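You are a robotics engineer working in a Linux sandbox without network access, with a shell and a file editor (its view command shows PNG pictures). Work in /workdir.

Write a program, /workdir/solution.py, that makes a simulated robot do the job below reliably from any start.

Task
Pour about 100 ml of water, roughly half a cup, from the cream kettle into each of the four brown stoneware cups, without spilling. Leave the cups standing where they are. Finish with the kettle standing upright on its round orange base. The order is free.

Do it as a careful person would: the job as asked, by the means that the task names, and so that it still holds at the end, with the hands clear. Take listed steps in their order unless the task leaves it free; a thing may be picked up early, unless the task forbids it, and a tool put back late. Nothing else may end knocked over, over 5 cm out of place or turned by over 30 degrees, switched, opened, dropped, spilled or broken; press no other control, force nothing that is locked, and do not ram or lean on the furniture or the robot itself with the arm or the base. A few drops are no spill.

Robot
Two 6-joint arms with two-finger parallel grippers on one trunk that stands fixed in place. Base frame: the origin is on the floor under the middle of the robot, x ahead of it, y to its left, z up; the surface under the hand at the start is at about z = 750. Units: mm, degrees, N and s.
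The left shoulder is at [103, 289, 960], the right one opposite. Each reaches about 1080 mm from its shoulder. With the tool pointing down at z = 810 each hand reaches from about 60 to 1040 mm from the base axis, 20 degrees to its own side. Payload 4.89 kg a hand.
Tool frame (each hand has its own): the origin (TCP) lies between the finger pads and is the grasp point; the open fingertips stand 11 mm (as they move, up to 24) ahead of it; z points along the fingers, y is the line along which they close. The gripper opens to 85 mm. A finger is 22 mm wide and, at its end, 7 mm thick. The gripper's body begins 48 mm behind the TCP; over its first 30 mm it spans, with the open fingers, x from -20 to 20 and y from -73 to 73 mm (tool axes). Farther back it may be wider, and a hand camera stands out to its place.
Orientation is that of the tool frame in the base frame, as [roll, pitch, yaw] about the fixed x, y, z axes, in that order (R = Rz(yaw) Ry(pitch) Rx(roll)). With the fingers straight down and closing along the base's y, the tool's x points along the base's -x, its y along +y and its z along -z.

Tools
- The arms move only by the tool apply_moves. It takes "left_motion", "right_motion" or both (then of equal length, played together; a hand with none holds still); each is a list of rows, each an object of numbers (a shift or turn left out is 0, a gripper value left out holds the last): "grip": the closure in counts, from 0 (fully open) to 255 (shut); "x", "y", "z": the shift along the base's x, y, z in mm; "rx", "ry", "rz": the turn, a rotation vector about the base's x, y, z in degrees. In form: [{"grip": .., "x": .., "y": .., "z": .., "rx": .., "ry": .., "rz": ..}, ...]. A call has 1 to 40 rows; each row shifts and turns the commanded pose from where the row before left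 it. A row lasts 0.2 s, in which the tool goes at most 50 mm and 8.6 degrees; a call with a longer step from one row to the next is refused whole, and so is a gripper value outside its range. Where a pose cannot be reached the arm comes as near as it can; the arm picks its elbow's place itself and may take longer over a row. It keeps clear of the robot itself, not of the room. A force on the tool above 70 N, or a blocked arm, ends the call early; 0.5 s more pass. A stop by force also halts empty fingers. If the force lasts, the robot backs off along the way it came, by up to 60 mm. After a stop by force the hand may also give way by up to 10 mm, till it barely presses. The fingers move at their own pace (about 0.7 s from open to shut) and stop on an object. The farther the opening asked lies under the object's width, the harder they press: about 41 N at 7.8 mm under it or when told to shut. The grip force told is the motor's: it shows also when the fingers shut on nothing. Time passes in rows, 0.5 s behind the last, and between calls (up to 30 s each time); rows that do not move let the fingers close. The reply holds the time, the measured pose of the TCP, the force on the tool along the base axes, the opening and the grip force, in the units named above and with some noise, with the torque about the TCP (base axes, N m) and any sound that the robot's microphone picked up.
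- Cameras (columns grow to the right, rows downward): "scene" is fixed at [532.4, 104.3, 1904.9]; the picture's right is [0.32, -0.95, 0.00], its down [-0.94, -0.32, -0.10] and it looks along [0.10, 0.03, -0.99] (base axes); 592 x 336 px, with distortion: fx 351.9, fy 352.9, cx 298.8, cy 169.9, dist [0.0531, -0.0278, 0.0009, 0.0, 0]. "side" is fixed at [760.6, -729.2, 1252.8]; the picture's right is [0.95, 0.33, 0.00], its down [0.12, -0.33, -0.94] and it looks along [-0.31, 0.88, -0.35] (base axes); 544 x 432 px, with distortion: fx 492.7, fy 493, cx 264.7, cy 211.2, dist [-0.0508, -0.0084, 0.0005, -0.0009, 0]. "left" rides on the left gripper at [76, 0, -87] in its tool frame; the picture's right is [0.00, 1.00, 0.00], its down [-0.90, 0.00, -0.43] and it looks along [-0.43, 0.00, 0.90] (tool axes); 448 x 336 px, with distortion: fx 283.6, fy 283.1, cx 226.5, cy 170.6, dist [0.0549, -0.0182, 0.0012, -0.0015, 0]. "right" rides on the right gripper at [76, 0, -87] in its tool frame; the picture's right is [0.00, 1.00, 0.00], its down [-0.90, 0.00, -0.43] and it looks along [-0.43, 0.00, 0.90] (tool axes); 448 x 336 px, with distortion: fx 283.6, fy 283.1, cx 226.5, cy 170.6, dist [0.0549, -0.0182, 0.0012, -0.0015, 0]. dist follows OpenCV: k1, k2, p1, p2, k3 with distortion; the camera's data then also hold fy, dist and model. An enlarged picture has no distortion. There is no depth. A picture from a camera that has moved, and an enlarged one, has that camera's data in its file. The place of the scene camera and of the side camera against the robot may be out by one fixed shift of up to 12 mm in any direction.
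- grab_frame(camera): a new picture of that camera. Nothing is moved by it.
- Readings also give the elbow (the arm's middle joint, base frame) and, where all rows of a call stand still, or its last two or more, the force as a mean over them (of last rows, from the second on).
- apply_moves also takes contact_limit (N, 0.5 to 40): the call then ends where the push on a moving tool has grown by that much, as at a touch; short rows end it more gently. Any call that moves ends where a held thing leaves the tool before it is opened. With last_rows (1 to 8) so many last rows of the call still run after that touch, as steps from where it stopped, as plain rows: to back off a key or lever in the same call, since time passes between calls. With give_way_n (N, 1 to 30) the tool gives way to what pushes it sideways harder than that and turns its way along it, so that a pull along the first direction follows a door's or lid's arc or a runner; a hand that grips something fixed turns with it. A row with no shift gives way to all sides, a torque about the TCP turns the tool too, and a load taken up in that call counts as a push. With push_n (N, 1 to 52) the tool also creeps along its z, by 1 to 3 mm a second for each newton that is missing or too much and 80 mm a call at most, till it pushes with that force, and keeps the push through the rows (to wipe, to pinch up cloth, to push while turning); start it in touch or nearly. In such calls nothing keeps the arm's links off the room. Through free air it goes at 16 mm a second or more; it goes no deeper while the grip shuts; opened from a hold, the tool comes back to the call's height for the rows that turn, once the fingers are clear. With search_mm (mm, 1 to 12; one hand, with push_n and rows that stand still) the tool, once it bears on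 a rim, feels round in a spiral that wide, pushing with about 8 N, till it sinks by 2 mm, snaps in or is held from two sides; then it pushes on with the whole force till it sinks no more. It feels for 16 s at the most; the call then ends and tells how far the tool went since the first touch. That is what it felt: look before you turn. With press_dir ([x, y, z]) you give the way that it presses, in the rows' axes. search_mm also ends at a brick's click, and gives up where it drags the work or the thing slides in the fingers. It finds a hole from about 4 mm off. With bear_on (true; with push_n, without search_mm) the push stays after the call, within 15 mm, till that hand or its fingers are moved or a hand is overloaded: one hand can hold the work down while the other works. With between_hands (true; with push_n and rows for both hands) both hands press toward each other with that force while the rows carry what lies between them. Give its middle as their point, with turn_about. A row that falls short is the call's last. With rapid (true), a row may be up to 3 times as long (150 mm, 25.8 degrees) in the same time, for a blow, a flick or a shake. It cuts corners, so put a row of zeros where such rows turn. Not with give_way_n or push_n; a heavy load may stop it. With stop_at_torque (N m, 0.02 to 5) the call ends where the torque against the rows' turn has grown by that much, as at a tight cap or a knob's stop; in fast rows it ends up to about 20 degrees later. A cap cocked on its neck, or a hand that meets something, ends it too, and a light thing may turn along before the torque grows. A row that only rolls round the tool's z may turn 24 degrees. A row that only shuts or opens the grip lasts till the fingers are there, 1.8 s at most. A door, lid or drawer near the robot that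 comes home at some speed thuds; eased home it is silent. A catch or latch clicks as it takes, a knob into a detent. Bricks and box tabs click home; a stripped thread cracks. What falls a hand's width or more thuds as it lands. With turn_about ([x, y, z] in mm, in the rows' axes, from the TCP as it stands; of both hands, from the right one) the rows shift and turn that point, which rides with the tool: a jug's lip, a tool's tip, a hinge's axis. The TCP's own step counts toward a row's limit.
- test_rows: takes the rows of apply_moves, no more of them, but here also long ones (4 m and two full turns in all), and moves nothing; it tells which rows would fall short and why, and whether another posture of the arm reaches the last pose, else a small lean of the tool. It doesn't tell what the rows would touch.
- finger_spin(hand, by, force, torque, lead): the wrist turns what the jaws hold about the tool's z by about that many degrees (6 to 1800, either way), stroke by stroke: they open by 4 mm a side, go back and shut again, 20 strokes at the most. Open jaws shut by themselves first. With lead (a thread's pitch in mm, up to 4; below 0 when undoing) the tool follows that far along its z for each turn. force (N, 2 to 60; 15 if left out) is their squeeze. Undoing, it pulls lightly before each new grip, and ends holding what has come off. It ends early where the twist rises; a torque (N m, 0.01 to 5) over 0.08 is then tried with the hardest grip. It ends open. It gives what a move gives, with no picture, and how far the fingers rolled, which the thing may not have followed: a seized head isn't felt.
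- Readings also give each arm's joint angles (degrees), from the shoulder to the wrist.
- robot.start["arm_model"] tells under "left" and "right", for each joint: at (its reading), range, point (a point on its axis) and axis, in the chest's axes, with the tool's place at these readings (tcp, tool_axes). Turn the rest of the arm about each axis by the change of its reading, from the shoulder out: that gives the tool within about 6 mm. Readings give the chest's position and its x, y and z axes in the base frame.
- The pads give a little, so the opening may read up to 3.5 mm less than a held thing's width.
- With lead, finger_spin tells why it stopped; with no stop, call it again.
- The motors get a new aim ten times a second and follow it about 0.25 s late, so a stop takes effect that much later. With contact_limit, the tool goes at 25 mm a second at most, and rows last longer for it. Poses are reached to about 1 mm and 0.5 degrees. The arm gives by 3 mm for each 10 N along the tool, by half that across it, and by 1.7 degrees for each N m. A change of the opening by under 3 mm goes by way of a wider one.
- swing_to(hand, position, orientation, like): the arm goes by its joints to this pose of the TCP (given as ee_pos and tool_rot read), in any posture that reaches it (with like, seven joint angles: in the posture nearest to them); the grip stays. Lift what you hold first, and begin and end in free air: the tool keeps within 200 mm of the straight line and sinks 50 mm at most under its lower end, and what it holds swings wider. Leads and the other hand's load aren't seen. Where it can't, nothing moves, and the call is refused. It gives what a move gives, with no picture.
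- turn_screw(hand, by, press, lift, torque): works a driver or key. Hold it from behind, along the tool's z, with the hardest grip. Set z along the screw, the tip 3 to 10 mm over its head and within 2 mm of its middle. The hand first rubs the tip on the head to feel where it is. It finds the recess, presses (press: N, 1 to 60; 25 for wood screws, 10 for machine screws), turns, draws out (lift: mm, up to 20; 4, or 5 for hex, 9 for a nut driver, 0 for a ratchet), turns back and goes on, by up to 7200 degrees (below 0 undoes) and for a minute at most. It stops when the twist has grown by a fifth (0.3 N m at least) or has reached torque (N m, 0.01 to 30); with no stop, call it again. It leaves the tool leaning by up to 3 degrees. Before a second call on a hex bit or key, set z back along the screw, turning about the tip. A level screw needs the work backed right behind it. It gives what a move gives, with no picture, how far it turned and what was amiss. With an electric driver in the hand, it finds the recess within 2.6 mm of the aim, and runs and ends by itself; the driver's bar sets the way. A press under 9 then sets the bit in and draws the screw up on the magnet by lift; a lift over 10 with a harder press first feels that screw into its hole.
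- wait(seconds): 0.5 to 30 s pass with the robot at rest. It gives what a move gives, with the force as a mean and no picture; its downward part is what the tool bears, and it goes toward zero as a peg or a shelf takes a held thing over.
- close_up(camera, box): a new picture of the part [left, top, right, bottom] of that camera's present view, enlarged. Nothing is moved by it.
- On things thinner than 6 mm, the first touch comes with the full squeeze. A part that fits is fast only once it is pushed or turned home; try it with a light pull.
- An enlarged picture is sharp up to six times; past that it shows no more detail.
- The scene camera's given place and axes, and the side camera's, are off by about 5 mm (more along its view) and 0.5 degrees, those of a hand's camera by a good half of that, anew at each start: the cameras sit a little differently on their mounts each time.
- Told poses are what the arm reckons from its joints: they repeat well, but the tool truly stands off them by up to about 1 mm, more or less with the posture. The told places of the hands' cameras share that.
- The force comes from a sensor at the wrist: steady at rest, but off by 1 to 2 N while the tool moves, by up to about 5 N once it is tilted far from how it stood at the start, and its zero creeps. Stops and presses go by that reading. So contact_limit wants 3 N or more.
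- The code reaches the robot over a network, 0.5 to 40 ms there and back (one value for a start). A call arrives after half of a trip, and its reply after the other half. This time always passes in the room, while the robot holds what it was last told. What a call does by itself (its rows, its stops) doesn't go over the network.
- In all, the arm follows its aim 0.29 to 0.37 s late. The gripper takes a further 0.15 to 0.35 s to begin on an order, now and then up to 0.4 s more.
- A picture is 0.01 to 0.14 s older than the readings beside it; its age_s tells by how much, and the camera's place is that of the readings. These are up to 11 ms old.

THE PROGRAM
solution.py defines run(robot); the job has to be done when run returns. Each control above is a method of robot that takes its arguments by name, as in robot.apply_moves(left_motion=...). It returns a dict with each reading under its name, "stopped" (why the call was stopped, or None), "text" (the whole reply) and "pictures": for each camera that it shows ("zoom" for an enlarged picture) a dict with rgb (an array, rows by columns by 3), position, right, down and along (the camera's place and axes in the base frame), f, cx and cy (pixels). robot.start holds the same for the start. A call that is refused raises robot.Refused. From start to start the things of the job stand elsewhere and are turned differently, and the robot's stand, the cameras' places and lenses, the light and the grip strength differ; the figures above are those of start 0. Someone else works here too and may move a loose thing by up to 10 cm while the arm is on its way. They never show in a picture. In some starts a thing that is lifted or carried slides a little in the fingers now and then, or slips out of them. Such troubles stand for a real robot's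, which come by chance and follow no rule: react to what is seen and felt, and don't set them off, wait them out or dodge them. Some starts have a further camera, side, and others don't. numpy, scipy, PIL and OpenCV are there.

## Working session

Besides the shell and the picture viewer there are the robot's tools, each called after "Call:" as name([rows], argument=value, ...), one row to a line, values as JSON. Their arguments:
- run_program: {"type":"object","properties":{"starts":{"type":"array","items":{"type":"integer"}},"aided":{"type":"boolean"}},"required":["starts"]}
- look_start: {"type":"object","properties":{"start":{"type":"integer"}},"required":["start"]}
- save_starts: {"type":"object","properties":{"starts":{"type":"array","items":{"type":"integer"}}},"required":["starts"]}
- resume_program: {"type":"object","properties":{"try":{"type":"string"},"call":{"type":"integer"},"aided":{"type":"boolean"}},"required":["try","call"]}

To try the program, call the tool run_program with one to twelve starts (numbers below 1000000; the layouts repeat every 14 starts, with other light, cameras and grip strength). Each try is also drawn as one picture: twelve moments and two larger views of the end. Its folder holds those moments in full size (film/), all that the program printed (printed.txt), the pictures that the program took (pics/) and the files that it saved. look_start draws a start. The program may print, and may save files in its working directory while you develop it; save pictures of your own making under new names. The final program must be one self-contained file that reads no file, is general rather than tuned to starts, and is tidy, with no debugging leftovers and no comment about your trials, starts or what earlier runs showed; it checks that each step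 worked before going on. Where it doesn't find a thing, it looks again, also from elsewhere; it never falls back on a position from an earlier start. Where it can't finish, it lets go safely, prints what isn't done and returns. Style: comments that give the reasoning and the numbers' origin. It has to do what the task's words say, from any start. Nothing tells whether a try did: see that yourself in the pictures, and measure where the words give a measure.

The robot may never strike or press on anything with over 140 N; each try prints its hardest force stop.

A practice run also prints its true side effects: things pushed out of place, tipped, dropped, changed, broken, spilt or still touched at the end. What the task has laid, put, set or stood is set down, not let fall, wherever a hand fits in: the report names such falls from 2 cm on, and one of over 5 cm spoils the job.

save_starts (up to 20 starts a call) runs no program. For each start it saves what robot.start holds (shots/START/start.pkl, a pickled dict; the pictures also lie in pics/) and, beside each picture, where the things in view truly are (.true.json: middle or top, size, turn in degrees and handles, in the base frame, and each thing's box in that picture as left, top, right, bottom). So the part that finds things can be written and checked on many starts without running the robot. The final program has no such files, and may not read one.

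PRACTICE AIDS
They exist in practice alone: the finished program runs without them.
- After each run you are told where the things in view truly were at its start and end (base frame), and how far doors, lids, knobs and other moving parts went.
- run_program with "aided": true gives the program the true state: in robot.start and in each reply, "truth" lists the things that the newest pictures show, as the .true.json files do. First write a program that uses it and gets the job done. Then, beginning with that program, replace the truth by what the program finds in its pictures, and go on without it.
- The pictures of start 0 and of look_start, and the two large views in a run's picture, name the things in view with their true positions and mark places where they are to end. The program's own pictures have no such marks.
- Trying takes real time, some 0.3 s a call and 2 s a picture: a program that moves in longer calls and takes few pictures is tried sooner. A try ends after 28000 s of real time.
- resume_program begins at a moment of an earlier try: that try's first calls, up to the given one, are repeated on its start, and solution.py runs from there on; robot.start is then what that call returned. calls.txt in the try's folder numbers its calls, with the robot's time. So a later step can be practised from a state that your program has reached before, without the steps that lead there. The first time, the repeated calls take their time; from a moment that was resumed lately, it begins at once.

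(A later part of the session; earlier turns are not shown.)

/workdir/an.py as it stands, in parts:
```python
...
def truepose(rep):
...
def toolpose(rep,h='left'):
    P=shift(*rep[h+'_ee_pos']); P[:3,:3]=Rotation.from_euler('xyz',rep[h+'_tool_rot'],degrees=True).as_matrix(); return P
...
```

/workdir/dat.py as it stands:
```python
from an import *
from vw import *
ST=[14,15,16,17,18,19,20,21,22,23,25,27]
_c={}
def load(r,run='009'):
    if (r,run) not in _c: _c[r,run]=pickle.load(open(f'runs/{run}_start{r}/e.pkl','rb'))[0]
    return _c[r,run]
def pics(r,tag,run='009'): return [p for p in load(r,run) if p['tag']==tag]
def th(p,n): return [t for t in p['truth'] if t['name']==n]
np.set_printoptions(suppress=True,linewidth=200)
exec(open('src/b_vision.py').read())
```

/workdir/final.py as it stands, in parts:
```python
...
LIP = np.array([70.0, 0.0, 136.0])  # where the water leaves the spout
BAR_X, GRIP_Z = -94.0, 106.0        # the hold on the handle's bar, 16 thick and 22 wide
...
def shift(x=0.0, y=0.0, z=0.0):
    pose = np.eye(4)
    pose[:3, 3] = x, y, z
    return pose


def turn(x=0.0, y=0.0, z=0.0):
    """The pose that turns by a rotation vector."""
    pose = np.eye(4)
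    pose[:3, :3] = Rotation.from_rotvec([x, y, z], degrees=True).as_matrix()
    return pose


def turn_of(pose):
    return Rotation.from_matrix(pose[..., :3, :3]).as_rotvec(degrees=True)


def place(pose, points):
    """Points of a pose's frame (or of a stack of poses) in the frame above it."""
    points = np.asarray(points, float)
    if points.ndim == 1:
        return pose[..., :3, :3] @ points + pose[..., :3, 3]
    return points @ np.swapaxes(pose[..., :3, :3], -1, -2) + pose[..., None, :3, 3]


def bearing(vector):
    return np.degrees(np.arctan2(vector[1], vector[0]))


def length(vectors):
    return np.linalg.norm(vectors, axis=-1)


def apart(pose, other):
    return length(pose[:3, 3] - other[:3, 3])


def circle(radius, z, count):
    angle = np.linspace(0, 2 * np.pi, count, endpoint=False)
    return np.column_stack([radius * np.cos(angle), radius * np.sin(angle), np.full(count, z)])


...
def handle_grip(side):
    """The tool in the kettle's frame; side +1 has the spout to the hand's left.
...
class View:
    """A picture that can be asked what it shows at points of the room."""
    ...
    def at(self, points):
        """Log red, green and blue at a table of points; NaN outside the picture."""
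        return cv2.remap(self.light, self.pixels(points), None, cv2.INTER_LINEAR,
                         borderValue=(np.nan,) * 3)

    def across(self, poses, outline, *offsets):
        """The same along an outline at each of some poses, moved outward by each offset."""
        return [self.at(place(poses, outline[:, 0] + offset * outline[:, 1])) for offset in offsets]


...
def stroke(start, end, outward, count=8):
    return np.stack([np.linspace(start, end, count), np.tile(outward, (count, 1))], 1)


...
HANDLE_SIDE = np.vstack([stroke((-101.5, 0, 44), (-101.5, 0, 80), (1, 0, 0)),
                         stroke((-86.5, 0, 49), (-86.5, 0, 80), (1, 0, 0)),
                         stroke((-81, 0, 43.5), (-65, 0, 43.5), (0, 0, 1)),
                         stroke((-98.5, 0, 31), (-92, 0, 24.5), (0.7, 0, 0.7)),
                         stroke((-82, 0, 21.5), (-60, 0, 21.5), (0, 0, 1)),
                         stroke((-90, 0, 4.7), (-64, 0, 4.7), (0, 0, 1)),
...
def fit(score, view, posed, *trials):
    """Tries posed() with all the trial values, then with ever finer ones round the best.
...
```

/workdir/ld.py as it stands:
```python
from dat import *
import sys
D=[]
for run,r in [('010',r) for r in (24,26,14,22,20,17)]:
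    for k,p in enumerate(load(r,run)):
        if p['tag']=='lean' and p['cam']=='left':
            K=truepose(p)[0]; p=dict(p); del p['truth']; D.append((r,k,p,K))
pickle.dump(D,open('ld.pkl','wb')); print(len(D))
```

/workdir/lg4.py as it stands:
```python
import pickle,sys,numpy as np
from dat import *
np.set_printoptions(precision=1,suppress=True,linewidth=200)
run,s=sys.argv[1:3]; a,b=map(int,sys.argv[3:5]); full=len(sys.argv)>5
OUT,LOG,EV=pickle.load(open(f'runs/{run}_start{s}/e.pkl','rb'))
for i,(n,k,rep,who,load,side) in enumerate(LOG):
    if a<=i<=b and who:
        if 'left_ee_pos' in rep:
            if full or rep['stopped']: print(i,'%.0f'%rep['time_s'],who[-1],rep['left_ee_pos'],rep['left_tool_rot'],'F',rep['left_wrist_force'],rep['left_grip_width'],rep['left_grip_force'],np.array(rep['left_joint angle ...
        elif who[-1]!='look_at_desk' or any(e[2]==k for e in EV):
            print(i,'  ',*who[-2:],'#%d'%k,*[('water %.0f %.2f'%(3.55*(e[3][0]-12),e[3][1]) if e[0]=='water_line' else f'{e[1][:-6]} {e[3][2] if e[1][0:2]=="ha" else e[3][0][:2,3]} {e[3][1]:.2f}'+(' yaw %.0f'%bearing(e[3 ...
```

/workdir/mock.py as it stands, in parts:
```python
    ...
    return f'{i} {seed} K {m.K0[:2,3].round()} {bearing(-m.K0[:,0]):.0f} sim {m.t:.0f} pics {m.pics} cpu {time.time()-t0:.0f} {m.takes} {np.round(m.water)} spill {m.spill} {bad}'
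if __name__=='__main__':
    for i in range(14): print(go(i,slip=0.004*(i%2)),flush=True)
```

```bash
cd /workdir && cat > v7.py <<'E'
from dat import *
import sys
f=lambda a:'('+','.join('%.1f'%x for x in a)+')'
for run,r in [('010',r) for r in (24,26,14,22,20,17)]+[('012',r) for r in (35,34,36,31,28,29)]:
    OUT,LOG,EV=pickle.load(open(f'runs/{run}_start{r}/e.pkl','rb')); print('==',r,end=' ')
    for i,(n,k,rep,who,load_,side) in enumerate(LOG):
        if not who or who[0]!='seat' or 'hold' in who: continue
        if n=='close_up':
            B=np.array([t['top'] for t in OUT[k]['truth'] if t['name']=='kettle base' and 'top' in t][0]); e=[e for e in EV if e[2]==k][0]; Be=e[3][0][:3,3]
        if n=='grab_frame' and who[-1]=='lean':
            K=truepose(OUT[k])[0]; L=np.linalg.inv(OUT[k]['tool'])@K; R=turn(z=bearing(K[:,0]))[:3,:3].T
            print('side',side,'base err',f((R@(Be-B))[:2]),'inhand err',f((np.linalg.inv(LOG[i+1][4])@L)[:3,3]),end=' ')
            for j in(1,2):
                Q=toolpose(LOG[i+j][2])@L; print('high' if j==1 else 'stop',f(R@(Q[:3,3]-B)),f(np.degrees(R@Q[:3,2])[:2]),end=' ')
            print('F',f(R@LOG[i+2][2]['left_wrist_force']),end=' ')
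        if n=='grab_frame' and who[-1]=='look_down_on_kettle':
            Q=truepose(OUT[k])[0]; print('END',f(R@(Q[:3,3]-B)),f(np.degrees(R@Q[:3,2])[:2])); break
E
python v7.py; python lg4.py 012 28 100 135 1
```

```text
== 24 side -1 base err (-0.7,-4.0) inhand err (-1.0,4.1,-2.7) high (-0.2,-0.2,100.0) (1.2,-0.7) stop (1.4,0.2,-0.3) (0.1,-0.9) F (-4.2,0.8,-8.4) END (1.3,-1.5,0.0) (0.0,0.0)
== 26 side -1 base err (2.9,1.9) inhand err (-1.8,0.8,-3.7) high (-0.4,4.0,101.1) (1.9,0.6) stop (0.9,2.8,-0.9) (0.9,0.2) F (-1.2,-1.7,-5.2) END (0.9,2.6,-0.0) (0.1,-0.0)
== 14 side -1 base err (2.6,0.5) inhand err (-1.5,1.2,-2.5) high (-1.1,0.4,99.9) (2.5,2.0) stop (1.2,-0.5,0.0) (1.2,1.5) F (0.3,-2.3,-6.5) END (1.5,1.5,-0.1) (0.1,-0.0)
== 22 side -1 base err (-0.1,-1.1) inhand err (-3.9,-2.5,-3.6) high (-3.7,-4.0,100.6) (2.6,-1.5) stop (-2.2,-3.1,-2.8) (1.7,-1.6) F (0.2,2.8,-5.3) END (0.9,-2.8,0.1) (-0.0,-0.0)
== 20 side -1 base err (0.2,1.1) inhand err (0.1,-5.3,-1.3) high (-2.3,-5.6,104.4) (0.7,-1.6) stop (-0.5,-4.9,0.6) (-0.4,-1.5) F (1.4,0.9,-7.8) END (-0.5,-4.1,0.0) (0.0,-0.1)
== 17 side -1 base err (-1.6,0.2) inhand err (-1.9,3.4,-4.9) high (-4.5,1.3,100.0) (1.6,0.2) stop (-1.6,2.8,-0.2) (0.5,-0.3) F (-0.1,0.9,-3.6) END (-0.5,1.8,0.1) (-0.1,0.0)
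== 35 side 1 base err (0.0,2.9) inhand err (-2.3,-3.9,-5.8) high (-3.7,-2.2,99.0) (1.9,-1.6) stop (-2.0,-0.8,-1.2) (0.8,-1.3) F (-2.2,1.1,-3.1) END (-1.3,-2.5,0.0) (0.0,-0.1)
== 34 side -1 base err (1.3,-0.6) inhand err (-2.0,2.1,-1.6) high (-5.8,0.4,99.2) (2.3,-0.8) stop (-2.0,0.6,-0.3) (0.2,-0.9) F (-1.1,-0.6,-3.0) END (-1.6,-0.9,0.2) (-0.1,-0.0)
== 36 side -1 base err (-1.2,-1.2) inhand err (-2.3,-2.5,-1.8) high (-8.0,-5.7,98.4) (3.2,0.8) stop (-3.6,-4.3,-0.7) (0.5,0.3) F (1.0,1.1,-1.3) END (-3.6,-2.9,0.0) (0.0,-0.0)
== 31 side -1 base err (1.3,-1.7) inhand err (-1.9,-1.5,-0.7) high (-2.0,-0.3,100.2) (1.7,-0.5) stop (0.3,-0.6,-0.7) (0.5,-0.8) F (0.3,-0.7,-6.4) END (0.7,-0.4,0.0) (0.0,-0.1)
== 28 side -1 base err (-0.4,-3.3) inhand err (-1.9,-6.1,-0.1) high (-2.1,-9.4,101.9) (2.1,1.0) stop (2.2,-9.9,9.1) (-0.2,0.5) F (1.6,1.2,-6.2) END (0.8,-6.2,7.9) (0.7,-7.7)
== 29 side -1 base err (2.5,-2.3) inhand err (-9.3,-8.1,-6.4) high (-1.3,-12.5,101.3) (3.1,0.3) stop (1.7,-13.8,3.8) (1.8,0.2) F (-0.2,-1.4,-3.8) END (2.3,-7.7,8.1) (3.0,-7.2)
100 203 pour [500.1, 349.6, 988.7] [101.9, 15.6, -165.4] F [2.7, 1.7, -9.7] 14.7 24.1 [ 18  26   0  96  55 148  87] 
101 207 pour [463.3, 366.6, 967.8] [114.5, 29.1, -160.7] F [2.0, 1.4, -9.5] 14.7 23.7 [ 18  16   0 112  81 148  83] 
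102 209 pour [455.7, 370.3, 1058.0] [118.7, 32.3, -158.3] F [2.1, 1.4, -10.4] 14.7 23.9 [ 17   6   0 108  73 148  82] 
103    hold lean #42 handle [0.5 2.8 1. ] 0.79 yaw -25
104 212 look_past_kettle [607.7, 210.4, 977.2] [177.2, 50.1, -121.9] F [0.9, 1.2, -9.1] 14.7 23.8 [ 26  22   0 104 128 140  84] 
105    fill look_past_kettle #43 rim [587.1 320.9] 0.99 water 100 0.89
106    hold lean #44 handle [-0.2  2.8  1.2] 0.82 yaw -31
107 215 look_past_kettle [813.8, 323.1, 977.0] [178.2, 49.8, -121.2] F [0.7, 0.8, -9.0] 14.7 23.7 [ 10  39   0  81 140 136  61] 
108    seat look_past_kettle #45 base [810.9 501.9] 0.78
109 218 set_down [719.5, 511.6, 977.8] [178.3, 52.4, -103.0] F [1.7, 0.7, -9.4] 14.7 23.3 [ -3  29   0  98 145 140  66] 
110    set_down lean #46 handle [-0.5  2.5  1.8] 0.75 yaw -13
111 220 set_down [719.1, 512.1, 977.9] [178.2, 52.4, -103.0] F [1.2, 0.9, -9.5] 14.7 24.0 [ -4  29   0  98 145 140  66] 
112 226 set_down [718.8, 511.0, 881.4] [-178.0, 52.8, -100.1] F [1.8, 0.8, -6.2] 14.7 24.3 [ -3  38   0 102 160 140  66] STOP
113 227 withdraw [718.9, 510.8, 881.9] [-178.4, 53.0, -100.5] F [0.7, 0.5, -0.5] 31.2 0.0 [ -3  38   0 102 160 140  66] 
114 230 withdraw [709.6, 468.5, 915.7] [-178.4, 53.0, -100.4] F [1.8, 1.4, -0.5] 31.7 0.0 [  1  34   0 101 150 141  72] 
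115 231 withdraw [709.1, 468.5, 985.2] [-178.5, 52.9, -100.4] F [1.5, 1.3, -0.2] 31.7 0.1 [  1  28   0  99 141 141  72] 
116 233 look_down_on_kettle [782.6, 440.5, 1051.9] [179.5, 30.3, -101.9] F [0.7, 1.0, 0.0] 31.7 0.0 [ -3  30   0  72 110 119  73] 
117    seat look_down_on_kettle #47 lid [808.1 478.4] 0.41 heading [808.1 478.4] 0.41 yaw -27
118 236 look_down_on_kettle [816.8, 442.5, 1050.6] [179.7, 30.0, -71.9] F [0.9, 0.8, -0.1] 31.7 0.0 [ -3  45   0  43  79 119 107] 
119    seat look_down_on_kettle #48 lid [807.4 477.9] 0.41 heading [807.4 477.9] 0.36 yaw -21
120 237 recover [816.7, 442.5, 1051.0] [179.8, 30.1, -71.9] F [0.8, 0.8, 0.0] 31.7 0.0 [ -3  45   0  43  79 119 107] 
121 238 recover [816.7, 442.5, 1050.9] [179.8, 30.1, -71.9] F [0.8, 0.8, -0.1] 31.7 0.0 [ -3  45   0  43  79 119 107] 
122 240 rest [816.7, 442.5, 1051.0] [179.8, 30.1, -71.9] F [0.8, 0.8, -0.1] 31.7 0.0 [ -3  45   0  43  79 119 107] 
123 244 rest [360.0, 330.8, 1090.5] [179.9, 0.3, 179.8] F [0.5, 0.3, -0.2] 31.7 0.0 [ -9 -30   0 119  90  90  -9] 
131    tour look_at_desk #56 corner [997.8 601.2] 0.85 base [ 788.2 -368.8] 0.23 lid [809.  483.8] 0.40 heading [809.  483.8] 0.51 yaw -22 cup [813.8 315.8] 0.88 cup [712.2 203.5] 0.87 cup [585.8 322.8] 0.87 cup [598.  116.8] 0.84
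132    survey tour #57 base [653.  107.2] 0.22 lid [574.2 584.2] 0.09 heading [574.2 584.2] 0.15 yaw -140 cup [598.2 119. ] 0.63 cup [587.  322.8] 0.59 cup [734.  320.2] 0.46 cup [558.8 257.2] 0.31
133 258 rest [399.4, -99.1, 1090.6] [179.8, 0.2, 179.9] F [0.4, 0.7, -0.2] 31.7 0.1 [44 16  0 80 95 90 44] 
```

```bash
cd /workdir && sed -i "s/for r in (24,26,14,22,20,17)\]:/for r in (24,26,14,22,20,17)]+[('012',r) for r in (35,28,34,36,29,31)]:/; s/if p\['tag'\]=='lean' and/if p['tag'] in('lean','take') and/" ld.py && python ld.py && cat > l4.py <<'E'
from dat import *
D=pickle.load(open('ld.pkl','rb')); s=6
xs=np.arange(-115,-35,1/s); zs=np.arange(160,-10,-1/s); P=np.stack(np.broadcast_arrays(xs[None],0,zs[:,None]),-1)
acc={k:[] for k in range(4)}
for r,k,p,K in D:
    v=View(p,p['tool'][:3,:3]@p['err']); T=np.linalg.inv(K)@p['tool']
    K2=fit(handle_score,v,lambda x,z,g:K@shift(x-94,0,z+50)@turn(y=g)@shift(94,0,-50),[0],[0],[0])[0]
    L=v.at(place(K2,P)); g=np.sqrt((np.gradient(L,axis=0)**2+np.gradient(L,axis=1)**2).sum(-1))*s
    acc[3 if p['tag']=='take' else 0 if abs(T[1,3])<10 else 1 if abs(T[1,3])<15 else 2].append(np.tanh(g/.25))
ims=[]
for k,a in acc.items():
    print(k,len(a)); im=np.dstack([(np.nan_to_num(np.nanmean(a,0))*280).clip(0,255).astype(np.uint8)]*3).copy()
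    for x in range(-110,-35,10):
        for z in range(0,160,10): cv2.circle(im,((x+115)*s,(160-z)*s),2 if x%50==0 and z%50==0 else 1,(0,255,255),-1)
    for x,_,z in HANDLE_SIDE[:,0]: cv2.circle(im,(round((x+115)*s),round((160-z)*s)),2,(0,0,255),-1)
    ims.append(im)
cv2.imwrite('/tmp/a.png',np.hstack(ims))
E
python l4.py 2>&1 | grep -v Warn
```

```text
312
  print(k,len(a)); im=np.dstack([(np.nan_to_num(np.nanmean(a,0))*280).clip(0,255).astype(np.uint8)]*3).copy()
0 173
1 70
2 29
3 40
```

View /tmp/a.png

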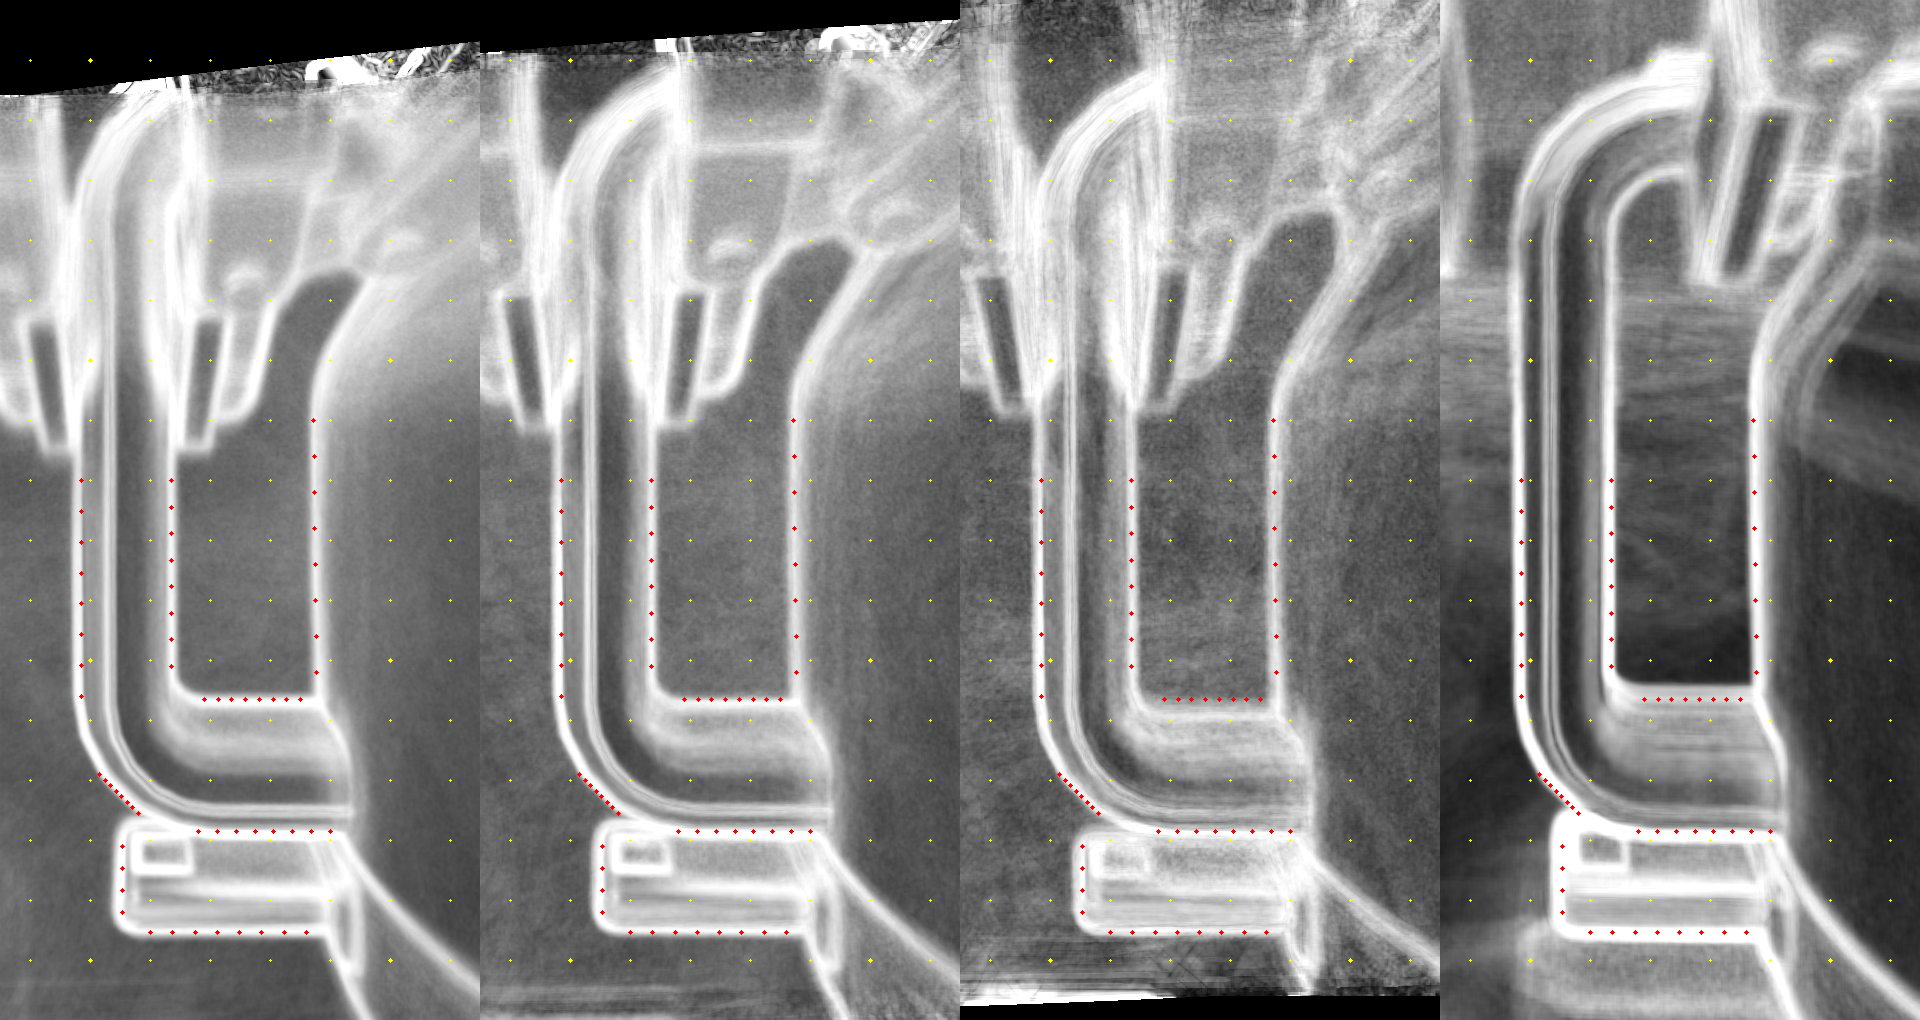

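```bash
cd /workdir && cat > ld.py <<'E'
from dat import *
import sys
D=[]
for run,r in [('010',r) for r in (24,26,14,22,20,17)]+[('012',r) for r in (35,28,34,36,29,31)]:
    OUT,LOG,EV=pickle.load(open(f'runs/{run}_start{r}/e.pkl','rb'))
    for n,k,rep,who,*_ in LOG:
        if 'left_grip_width' in rep: w=rep['left_grip_width']
        if n=='grab_frame' and who[-1] in('lean','take') and OUT[k]['cam']=='left':
            p=dict(OUT[k]); K=truepose(p)[0]; del p['truth']; p['w']=w; D.append((r,k,p,K))
pickle.dump(D,open('ld.pkl','wb')); print(len(D))
T=[]
for r,k,p,K in D:
    if p['tag']!='lean': continue
    s=p['side']; E=np.linalg.inv(p['tool']@np.linalg.inv(handle_grip(s)))@K
    T.append((p['w'],*turn_of(E)*(s,1,s),*(place(E,(-94,0,106))-(-94,0,106))*(1,s,1)))
w,l,g,sw,x,y,z=np.array(T).T
def reg(n,t,*c):
    A=np.column_stack([1+0*t,*c]); b=np.linalg.lstsq(A,t,rcond=None)[0]; e=t-A@b; print(n,b.round(2),'sd %.2f'%e.std(),e.min().round(1),e.max().round(1))
reg('sag~w',g,w-14.8); reg('z~y,l',z,y,l); reg('z~y,l,g',z,y,l,g); reg('sw~g,y',sw,g,y); reg('x',x,g)
print(np.percentile(l,[0,100]),np.percentile(y,[0,100]))
E
python ld.py; cat > pv.py <<'E'
from dat import *
import sys
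def tilt_for(a,b): return b+a/(17.5-.2*(b+a/30-42))
for a in sys.argv[1:]:
    run,r=a.split(':')
    OUT,LOG,EV=pickle.load(open(f'runs/{run}_start{r}/e.pkl','rb'))
    W={e[2]:e[3] for e in EV if e[0]=='water_line'}; C={e[2]:e[3] for e in EV if e[0]=='fit'}
    cups=[]; w=[]; brink=42; out=[]; last=None; pend=None; t=0
    for i,(n,k,rep,who,load,side) in enumerate(LOG):
        if not who: break
        if n=='close_up' and k in W:
            j=[j for j,c in enumerate(cups) if apart(c,C[k][0])<30]
            if not j: cups.append(C[k][0]); w.append(0); j=[len(w)-1]
            last=j[0]
            if W[k][1]>.35: w[last]=3.55*(W[k][0]-12)
            if pend: d=brink-42; out.append('%.1f:%+.0f[%s]'%(brink,sum(w)-(17.5*d-.1*d*d),pend)); pend=None
        if n=='apply_moves' and who[-1]=='pour' and LOG[i-2][3][-1]=='lean' and LOG[i-2][3][-2]=='pour' and LOG[i-1][3][-1]=='pour':
            miss=100-w[last]; brink=tilt_for(miss-25 if brink==42 else miss,brink); w[last]=max(w[last],30); pend='%.0f>%.0f l%.0f'%(LOG[i-1][2]['left_grip_width'],rep['left_grip_width'],C[k-1][2][1])
        if who[-1]=='take' and n=='grab_frame': out.append('|')
    print(r,*out)
E
python pv.py 011:{28,29,30,31,32,33,34,36,37,40} 012:{28,29,31,34,36}
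```

```text
312
sag~w [1.19 1.91] sd 0.63 -3.2 2.0
z~y,l [ 0.58  0.56 -0.53] sd 1.01 -3.6 2.8
z~y,l,g [ 0.15  0.52 -0.6   0.29] sd 0.76 -3.0 1.8
sw~g,y [0.64 0.7  0.28] sd 0.64 -3.9 1.8
x [0.6  0.11] sd 0.55 -1.9 1.5
[-0.72097948 17.22682484] [-15.55544706   3.18524631]
28 | 46.4:+0[17>15 l3] 47.9:-7[16>15 l5] | 54.3:-7[15>15 l6] 61.3:+13[15>15 l2] 69.0:+19[15>15 l4]
29 | 46.4:+4[18>15 l4] | 47.7:-4[16>15 l7] 54.1:+22[16>15 l5] | 61.0:+37[15>14 l3] 68.7:+37[15>14 l4]
30 | 46.4:-1[15>15 l-1] 47.9:-5[15>15 l-0] 54.3:-4[15>14 l1] 61.3:+8[15>14 l0] 69.0:+15[14>14 l0]
31 | 46.4:+0[18>15 l2] 47.9:-2[16>15 l4] 54.3:-3[16>15 l6] | 61.3:+19[15>15 l1] 69.0:+23[15>14 l2]
32 | 46.4:-2[15>15 l-1] 48.1:-5[15>15 l-1] 54.5:-4[15>14 l-0] 61.4:-1[14>14 l0] 69.2:+7[15>14 l0]
33 | 46.4:+6[15>15 l-1] 47.6:+0[15>15 l-0] 53.9:-5[15>15 l-0] 60.9:+7[15>14 l-0] 68.5:+5[15>14 l-0]
34 | 46.4:-4[15>15 l4] | 48.2:+20[15>15 l0] | 54.6:+7[15>14 l6] 55.5:+2[14>14 l6] 62.5:+8[14>14 l5] | | 70.4:+17[14>14 l6]
36 | 46.4:+1[16>15 l1] 47.9:+2[15>15 l2] | | | 54.2:+25[15>14 l6] 61.2:+16[15>15 l0] 68.9:+15[15>14 l1]
37 | 46.4:+0[15>15 l2] 47.9:+0[15>15 l2] 54.3:-1[15>15 l2] 61.3:+10[15>15 l3] 69.0:+16[15>15 l3]
40 | | | 46.4:+2[18>15 l5] 47.8:+14[16>15 l2] 54.2:+17[16>15 l6] | 61.1:+21[15>14 l7] 68.8:+34[14>14 l1]
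28 | 46.4:-6[17>15 l5] 48.3:-8[16>15 l6] 54.7:-11[15>15 l6] | 61.7:+13[15>15 l2] 69.5:+14[15>15 l3]
29 | 46.4:+2[18>15 l3] | | 48.1:+19[16>15 l4] 54.5:+31[15>15 l4] | 61.4:+20[15>14 l4] | 62.3:+25[15>14 l2] 70.2:+32[15>14 l4] |
31 | 46.4:+2[18>15 l3] 47.8:+2[16>15 l5] | 54.2:-3[16>15 l6] 61.1:+2[15>15 l1] 68.8:+7[15>14 l2]
34 | 46.4:-4[15>15 l5] | 48.1:+14[15>15 l-1] 54.5:+14[15>15 l7] 61.5:+22[14>14 l6] 69.2:+23[14>14 l6]
36 | 46.4:+1[17>15 l6] | 47.8:+9[15>15 l0] 54.2:+8[15>15 l0] 61.1:+13[15>14 l4] | 68.8:+26[15>14 l2]
```

```bash
cd /workdir && cat > pv2.py <<'E'
from dat import *
import sys
def tilt_for(a,b): return b+a/(17.5-.2*(b+a/30-42))
def ang(K): return np.degrees(np.arctan2(-K[2,0],K[2,2])),np.degrees(np.arcsin(K[2,1]))
for a in sys.argv[1:]:
    run,r=a.split(':'); print('==',r)
    OUT,LOG,EV=pickle.load(open(f'runs/{run}_start{r}/e.pkl','rb'))
    W={e[2]:e[3] for e in EV if e[0]=='water_line'}; C={e[2]:e[3] for e in EV if e[0]=='fit'}
    cups=[]; w=[]; brink=42; last=None; pend=None; t=0
    for i,(n,k,rep,who,load,side) in enumerate(LOG):
        if not who: break
        if n=='close_up' and k in W:
            j=[j for j,c in enumerate(cups) if apart(c,C[k][0])<30]
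            if not j: cups.append(C[k][0]); w.append(0); j=[len(w)-1]
            last=j[0]
            if W[k][1]>.35: w[last]=3.55*(W[k][0]-12)
            if pend: d=brink-42; print('%.1f:%+3.0f %s'%(brink,sum(w)-(17.5*d-.1*d*d),pend)); pend=None
        if n=='apply_moves' and who[-1]=='pour' and LOG[i-2][3][-1]=='lean' and LOG[i-2][3][-2]=='pour' and LOG[i-1][3][-1]=='pour':
            miss=100-w[last]; end=tilt_for(miss-25 if brink==42 else miss,brink); w[last]=max(w[last],30); ready=brink-11
            ts=[*np.arange(ready,brink-1,1.),*np.arange(brink-1,end,.4),*[end]*15,*np.arange(end,ready,-2.)]; c=ts[:40][-1]; brink=end
            K=truepose(rep)[0]; M=toolpose(rep)@load
            pend='side %d cmd %.1f tool %+.1f true %+.1f roll %.1f slide %.0f>%.0f'%(side,c,ang(M)[0]-c,ang(K)[0]-c,ang(K)[1],*[abs((np.linalg.inv(truepose(q)[0])@toolpose(q))[1,3])-6 for q in(LOG[i-1][2],rep)])
E
python pv2.py 012:{28,29,31,34,36,35}
```

```text
== 28
46.4: -6 side -1 cmd 46.4 tool -0.1 true +0.7 roll -1.2 slide -1>-1
48.3: -8 side -1 cmd 36.3 tool +0.2 true +1.1 roll -1.5 slide -1>-1
54.7:-11 side -1 cmd 54.7 tool -0.2 true +0.5 roll -1.8 slide -1>-1
61.7:+13 side -1 cmd 61.7 tool +1.1 true +1.6 roll -1.7 slide 1>1
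69.5:+14 side -1 cmd 69.5 tool +1.0 true +1.4 roll -1.1 slide 0>1
== 29
46.4: +2 side 1 cmd 46.4 tool -0.2 true +0.9 roll 1.1 slide 1>0
48.1:+19 side 1 cmd 36.1 tool +1.1 true +2.2 roll 1.1 slide 2>2
54.5:+31 side 1 cmd 54.5 tool +1.5 true +2.4 roll 0.4 slide 3>3
61.4:+20 side 1 cmd 61.4 tool +0.5 true +1.3 roll -0.0 slide 3>3
62.3:+25 side 1 cmd 52.3 tool +1.0 true +1.8 roll 0.1 slide 1>1
70.2:+32 side 1 cmd 70.2 tool +0.9 true +1.7 roll 0.7 slide 0>0
== 31
46.4: +2 side -1 cmd 46.4 tool -0.2 true +1.3 roll -0.5 slide 5>4
47.8: +2 side -1 cmd 35.8 tool -0.0 true +1.2 roll -0.1 slide 5>4
54.2: -3 side -1 cmd 54.2 tool +0.0 true +1.0 roll -0.1 slide 4>4
61.1: +2 side -1 cmd 61.1 tool +0.0 true +0.9 roll 0.0 slide 2>2
68.8: +7 side -1 cmd 68.8 tool +0.4 true +1.2 roll 0.0 slide 2>2
== 34
46.4: -4 side -1 cmd 46.4 tool -0.1 true +0.8 roll 0.6 slide 8>8
48.1:+14 side -1 cmd 36.1 tool +1.5 true +2.8 roll -1.2 slide 1>1
54.5:+14 side -1 cmd 54.5 tool +1.0 true +1.8 roll -0.2 slide 8>8
61.5:+22 side -1 cmd 61.5 tool +1.2 true +2.2 roll -0.5 slide 8>8
69.2:+23 side -1 cmd 69.2 tool +0.9 true +1.8 roll -0.1 slide 8>8
== 36
46.4: +1 side -1 cmd 46.4 tool -0.1 true +1.3 roll -0.6 slide 8>8
47.8: +9 side -1 cmd 35.8 tool +1.2 true +2.1 roll -2.2 slide -0>0
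54.2: +8 side -1 cmd 54.2 tool +0.8 true +1.8 roll -2.3 slide 0>-0
61.1:+13 side -1 cmd 61.1 tool +0.5 true +1.4 roll -1.2 slide 4>4
68.8:+26 side -1 cmd 68.8 tool +1.5 true +2.2 roll -1.1 slide 1>1
== 35
46.4: -2 side -1 cmd 46.4 tool +0.0 true +1.4 roll -0.6 slide 6>7
48.1: +4 side -1 cmd 36.1 tool +0.7 true +1.8 roll -1.2 slide 2>2
54.5: +5 side -1 cmd 54.5 tool +0.4 true +1.3 roll -1.3 slide 2>4
61.4: +8 side -1 cmd 61.4 tool +0.3 true +1.0 roll -0.4 slide 4>5
69.2: +2 side -1 cmd 69.2 tool +1.1 true +2.8 roll -2.9 slide 18>18
```

```bash
cd /workdir && cat > l5.py <<'E'
from dat import *
import warnings; warnings.simplefilter('ignore')
np.set_printoptions(precision=1)
D=pickle.load(open('ld.pkl','rb'))
ST_=dict(outer=((-102,0,44),(-102,0,80),(1,0,0),8),inner=((-86.3,0,49),(-86.3,0,80),(1,0,0),8),floor=((-81,-6,40),(-65,-6,40),(0,0,1),8),
 bend=((-99.5,3,35),(-92,5,28),(.7,0,.7),8),under=((-82,6,25.6),(-62,6,25.6),(0,0,1),8),swb=((-90,6,9.6),(-66,6,9.6),(0,0,1),6),swe=((-95,0,8),(-95,0,19),(1,0,0),4),
 belly=((-62.3,0,48),(-62,0,92),(1,0,0),10),shoulder=((-60,0,101),(-55.5,0,109),(.87,0,-.5),8),top=((-100.5,2,129.5),(-95,4,137.5),(.8,0,-.6),8),band=((-59.4,14,26),(-53,30,26),(0,0,1.4),8))
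def out(S,s): return np.vstack([stroke(*a) for a in S])*(1,s,1)
def mk(S,mode,d=.8,c=.4,miss=.4):
    OO={s:out(S,s) for s in(1,-1)}
    def f(v,P):
        O=OO[1 if place(np.linalg.inv(P[0]),v.eye)[1]>0 else -1]; a,b=v.across(P,O,-d,d); a=length(a-b)
        if mode==0: return np.nan_to_num(np.tanh(a/c),nan=miss).mean(-1)
        A=O.copy(); A[:,1]=np.vstack([np.tile(np.subtract(q[1],q[0])/length(np.subtract(q[1],q[0])),(q[3],1)) for q in S])*(1,1 if O is OO[1] else -1,1)
        x,y=v.across(P,A,-d,d); b=length(x-y)
        return np.nan_to_num(a/np.sqrt(a*a+8*b*b+c*c),nan=miss).mean(-1)
    return f
def view(p): return View(p,p['tool'][:3,:3]@p['err'])
if __name__=='__main__':
  f=mk(list(ST_.values()),0); offs=np.arange(-4,4.1,.2); acc={}
  for r,k,p,K in D:
    v=view(p); T=np.linalg.inv(K)@p['tool']; s=np.sign(T[1,3]); g=3 if p['tag']=='take' else 0 if abs(T[1,3])<10 else 1 if abs(T[1,3])<15 else 2
    K2=fit(f,v,lambda x,z,g:K@shift(x-94,0,z+50)@turn(y=g)@shift(94,0,-50),[0],[0],[0])[0]
    for n,a in ST_.items():
        O=out([a],s); L=np.array(v.across(K2[None],O,*offs))[:,0]; acc.setdefault((n,g),[]).append(np.tanh(length(L[6:]-L[:-6])/.4))
  for n in ST_:
    o=[]
    for g in range(4):
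        m=np.nan_to_num(np.nanmean(acc[n,g],0)); b=offs[3:-3][m.argmax(0)]; o.append('%s %.2f'%(b[[0,len(b)//2,-1]],m.max(0).mean()))
    print('%9s'%n,*o,sep=' | ')
E
python l5.py
```

```text
    outer | [ 0.2 -0.2 -0.2] 0.79 | [ 0.4  0.  -0.2] 0.83 | [ 0.6  0.  -0.2] 0.82 | [0.6 0.4 0.2] 0.85
    inner | [ 0.  -0.2 -0.4] 0.76 | [ 0.  -0.4 -0.6] 0.72 | [ 0.  -0.2 -0.4] 0.73 | [-0.4 -0.2 -0.4] 0.91
    floor | [0.6 0.4 0.4] 0.89 | [0.2 0.2 0.2] 0.86 | [0.2 0.  0. ] 0.85 | [0.4 0.  0.4] 0.72
     bend | [1.2 0.2 0.8] 0.82 | [1.2 0.2 0.8] 0.83 | [1.4 0.4 0.8] 0.91 | [ 1.4  0.6 -3.4] 0.89
    under | [ 0.  -0.4 -0.4] 0.99 | [ 0.  -0.4 -0.4] 0.99 | [ 0.  -0.2 -0.6] 0.97 | [ 0.2 -0.2 -0.2] 0.95
      swb | [0.  0.  0.2] 0.82 | [0.  0.  0.2] 0.82 | [0.  0.2 0.4] 0.81 | [0. 0. 0.] 0.97
      swe | [0.2 0.4 3. ] 0.93 | [0.4 0.6 3. ] 0.92 | [1.2 0.4 3. ] 0.89 | [0.  0.  2.4] 0.92
    belly | [0.6 0.  0. ] 0.73 | [ 0.2 -0.2 -0.2] 0.67 | [ 0.  -0.8 -0.2] 0.67 | [ 0.8  0.  -0.2] 0.81
 shoulder | [ 0.  -0.2  0. ] 0.86 | [ 0.  -0.2  0. ] 0.88 | [0.2 0.  0.2] 0.86 | [-0.2 -0.6 -2. ] 0.70
      top | [ 0.2 -0.2  0. ] 0.87 | [ 0.4 -0.2  0.2] 0.84 | [-1.8 -0.2  0. ] 0.84 | [ 0.4 -0.2 -0.2] 0.82
     band | [ 0.2 -0.6 -0.4] 0.89 | [ 0.2 -0.6 -0.4] 0.90 | [-0.2 -0.8 -0.8] 0.80 | [ 0.  -0.8 -0.4] 0.75
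```

```bash
cd /workdir && cat > l6.py <<'E'
from l5 import *
import sys
ST_=dict(outer=((-101.8,0,46),(-102.1,0,80),(1,0,0),8),inner=((-86.4,0,49),(-86.7,0,80),(1,0,0),8),floor=((-81,-6,40.3),(-65,-6,40.3),(0,0,1),8),
 bend=((-99,3,35.4),(-91.7,5,28.4),(.7,0,.7),8),under=((-82,6,25.3),(-62,6,25.3),(0,0,1),8),swb=((-90,6,9.7),(-66,6,9.7),(0,0,1),6),swe=((-94.7,0,8),(-94.7,0,16),(1,0,0),4),
 belly=((-62,0,48),(-62.2,0,92),(1,0,0),10),shoulder=((-60,0,101),(-55.5,0,109),(.87,0,-.5),8),top=((-100.5,2,129.5),(-95,4,137.5),(.8,0,-.6),8),band=((-59.4,14,25.8),(-53,30,25.4),(0,0,1.4),8))
def vshift(x=0,y=0,z=0):
    t=np.stack(np.broadcast_arrays(x,y,z),-1); P=np.tile(np.eye(4),t.shape[:-1]+(1,1)); P[...,:3,3]=t; return P
def vturn(x=0,y=0,z=0):
    t=np.stack(np.broadcast_arrays(x,y,z),-1).astype(float); P=np.tile(np.eye(4),t.shape[:-1]+(1,1)); P[...,:3,:3]=Rotation.from_rotvec(t,degrees=True).as_matrix(); return P
def hang(s,x,slide,lean,sag,z=0,sw=0):
    return vshift(BAR_X+x,-slide*s,GRIP_Z-.52*slide-.6*lean+.3*sag+z)@vturn(lean*s,sag,(.6+.7*sag-.28*slide+sw)*s)@vshift(-BAR_X,0,-GRIP_Z)
def vfit(score,view,posed,*trials):
    for size in (1,.5,.25,0):
        tried=np.array(list(itertools.product(*trials))); scores=score(view,posed(*tried.T)); values=tried[scores.argmax()]
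        if size==1: first=(tried,scores)
        trials=values[:,None]+size*np.array([0,-1,1,-2,2])
    return posed(*values),scores.max(),values,first
S=list(ST_.values())
F=dict(old=mk(S,0),old25=mk(S,0,c=.25),d5=mk(S,0,d=.5,c=.3),or1=mk(S,1,c=.15),or2=mk(S,1,c=.3),or5=mk(S,1,d=.5,c=.2))
if __name__=='__main__':
  for n in sys.argv[1:]:
    f=F[n]; R=[]
    for r,k,p,K in D:
        if p['tag']!='lean': continue
        s=p['side']; v=view(p); K0=p['tool']@np.linalg.inv(handle_grip(s)); g=1.2+1.9*(p['w']-14.8)
        P,sc,val,(t,ss)=vfit(f,v,lambda *a:K0@hang(s,*a),range(-1,4),range(-5,24),range(-2,22,2),[g-1,g,g+1])
        E=np.linalg.inv(K)@P; far=abs(t[:,1]-val[1])>6
        R.append((*place(E,LIP)-LIP,*E[:3,3],turn_of(E)[0]*s,sc,sc-ss[far].max(),r,k,s))
    R=np.array(R); R[:,[1,4]]*=R[:,-1:]; np.set_printoptions(precision=2)
    print(n,'lip,foot,lean mean',R[:,:7].mean(0),'\n sd',R[:,:7].std(0),'\n max',abs(R[:,:7]).max(0),'score',np.sort(R[:,7])[:3],'gap',np.sort(R[:,8])[:6])
E
(time python l6.py old old25 d5) > /tmp/o1 2>&1 & python l6.py or1 or2 or5; wait; cat /tmp/o1
```

```text
or1 lip,foot,lean mean [ 0.2   0.67 -0.62 -0.38  0.23 -0.29 -0.11] 
 sd [1.25 4.42 2.21 1.13 2.94 1.7  0.88] 
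 max [ 3.16 13.02  7.8   3.97  8.29  5.02  2.89] score [0.75 0.75 0.76] gap [0.01 0.02 0.02 0.02 0.03 0.03]
or2 lip,foot,lean mean [ 0.19  0.8  -0.55 -0.34  0.44 -0.25 -0.07] 
 sd [1.22 4.35 2.16 1.12 2.84 1.66 0.87] 
 max [ 3.16 13.02  6.51  3.56  7.38  4.39  2.54] score [0.69 0.69 0.71] gap [0.03 0.03 0.03 0.03 0.03 0.03]
or5 lip,foot,lean mean [ 0.31  0.95 -0.79 -0.45  0.47 -0.36 -0.09] 
 sd [1.3  4.18 2.17 1.1  2.73 1.64 0.86] 
 max [ 5.26 13.48  7.92  3.7   7.7   4.6   2.54] score [0.7  0.7  0.71] gap [0.03 0.03 0.03 0.04 0.04 0.04]
old lip,foot,lean mean [ 0.25  0.42 -0.78 -0.37  0.16 -0.42 -0.04] 
 sd [1.21 4.36 2.08 1.14 2.87 1.61 0.87] 
 max [ 3.25 13.48  7.    3.78  7.2   5.    2.54] score [0.75 0.77 0.77] gap [0.01 0.02 0.03 0.03 0.03 0.03]
old25 lip,foot,lean mean [ 0.25 -0.71 -1.02 -0.29 -0.5  -0.71  0.06] 
 sd [1.25 4.37 2.09 1.13 2.87 1.61 0.92] 
 max [ 3.38 14.02  6.7   3.76  7.63  4.7   2.9 ] score [0.85 0.87 0.87] gap [0.01 0.02 0.02 0.02 0.02 0.02]
d5 lip,foot,lean mean [ 0.22  0.67 -0.71 -0.39  0.33 -0.36 -0.06] 
 sd [1.22 4.35 2.16 1.13 2.77 1.65 0.85] 
 max [ 3.28 12.85  7.26  4.1   7.37  5.68  2.29] score [0.72 0.74 0.75] gap [0.02 0.02 0.03 0.04 0.04 0.04]

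real	1m20.085s
user	1m2.894s
sys	0m13.553s
```

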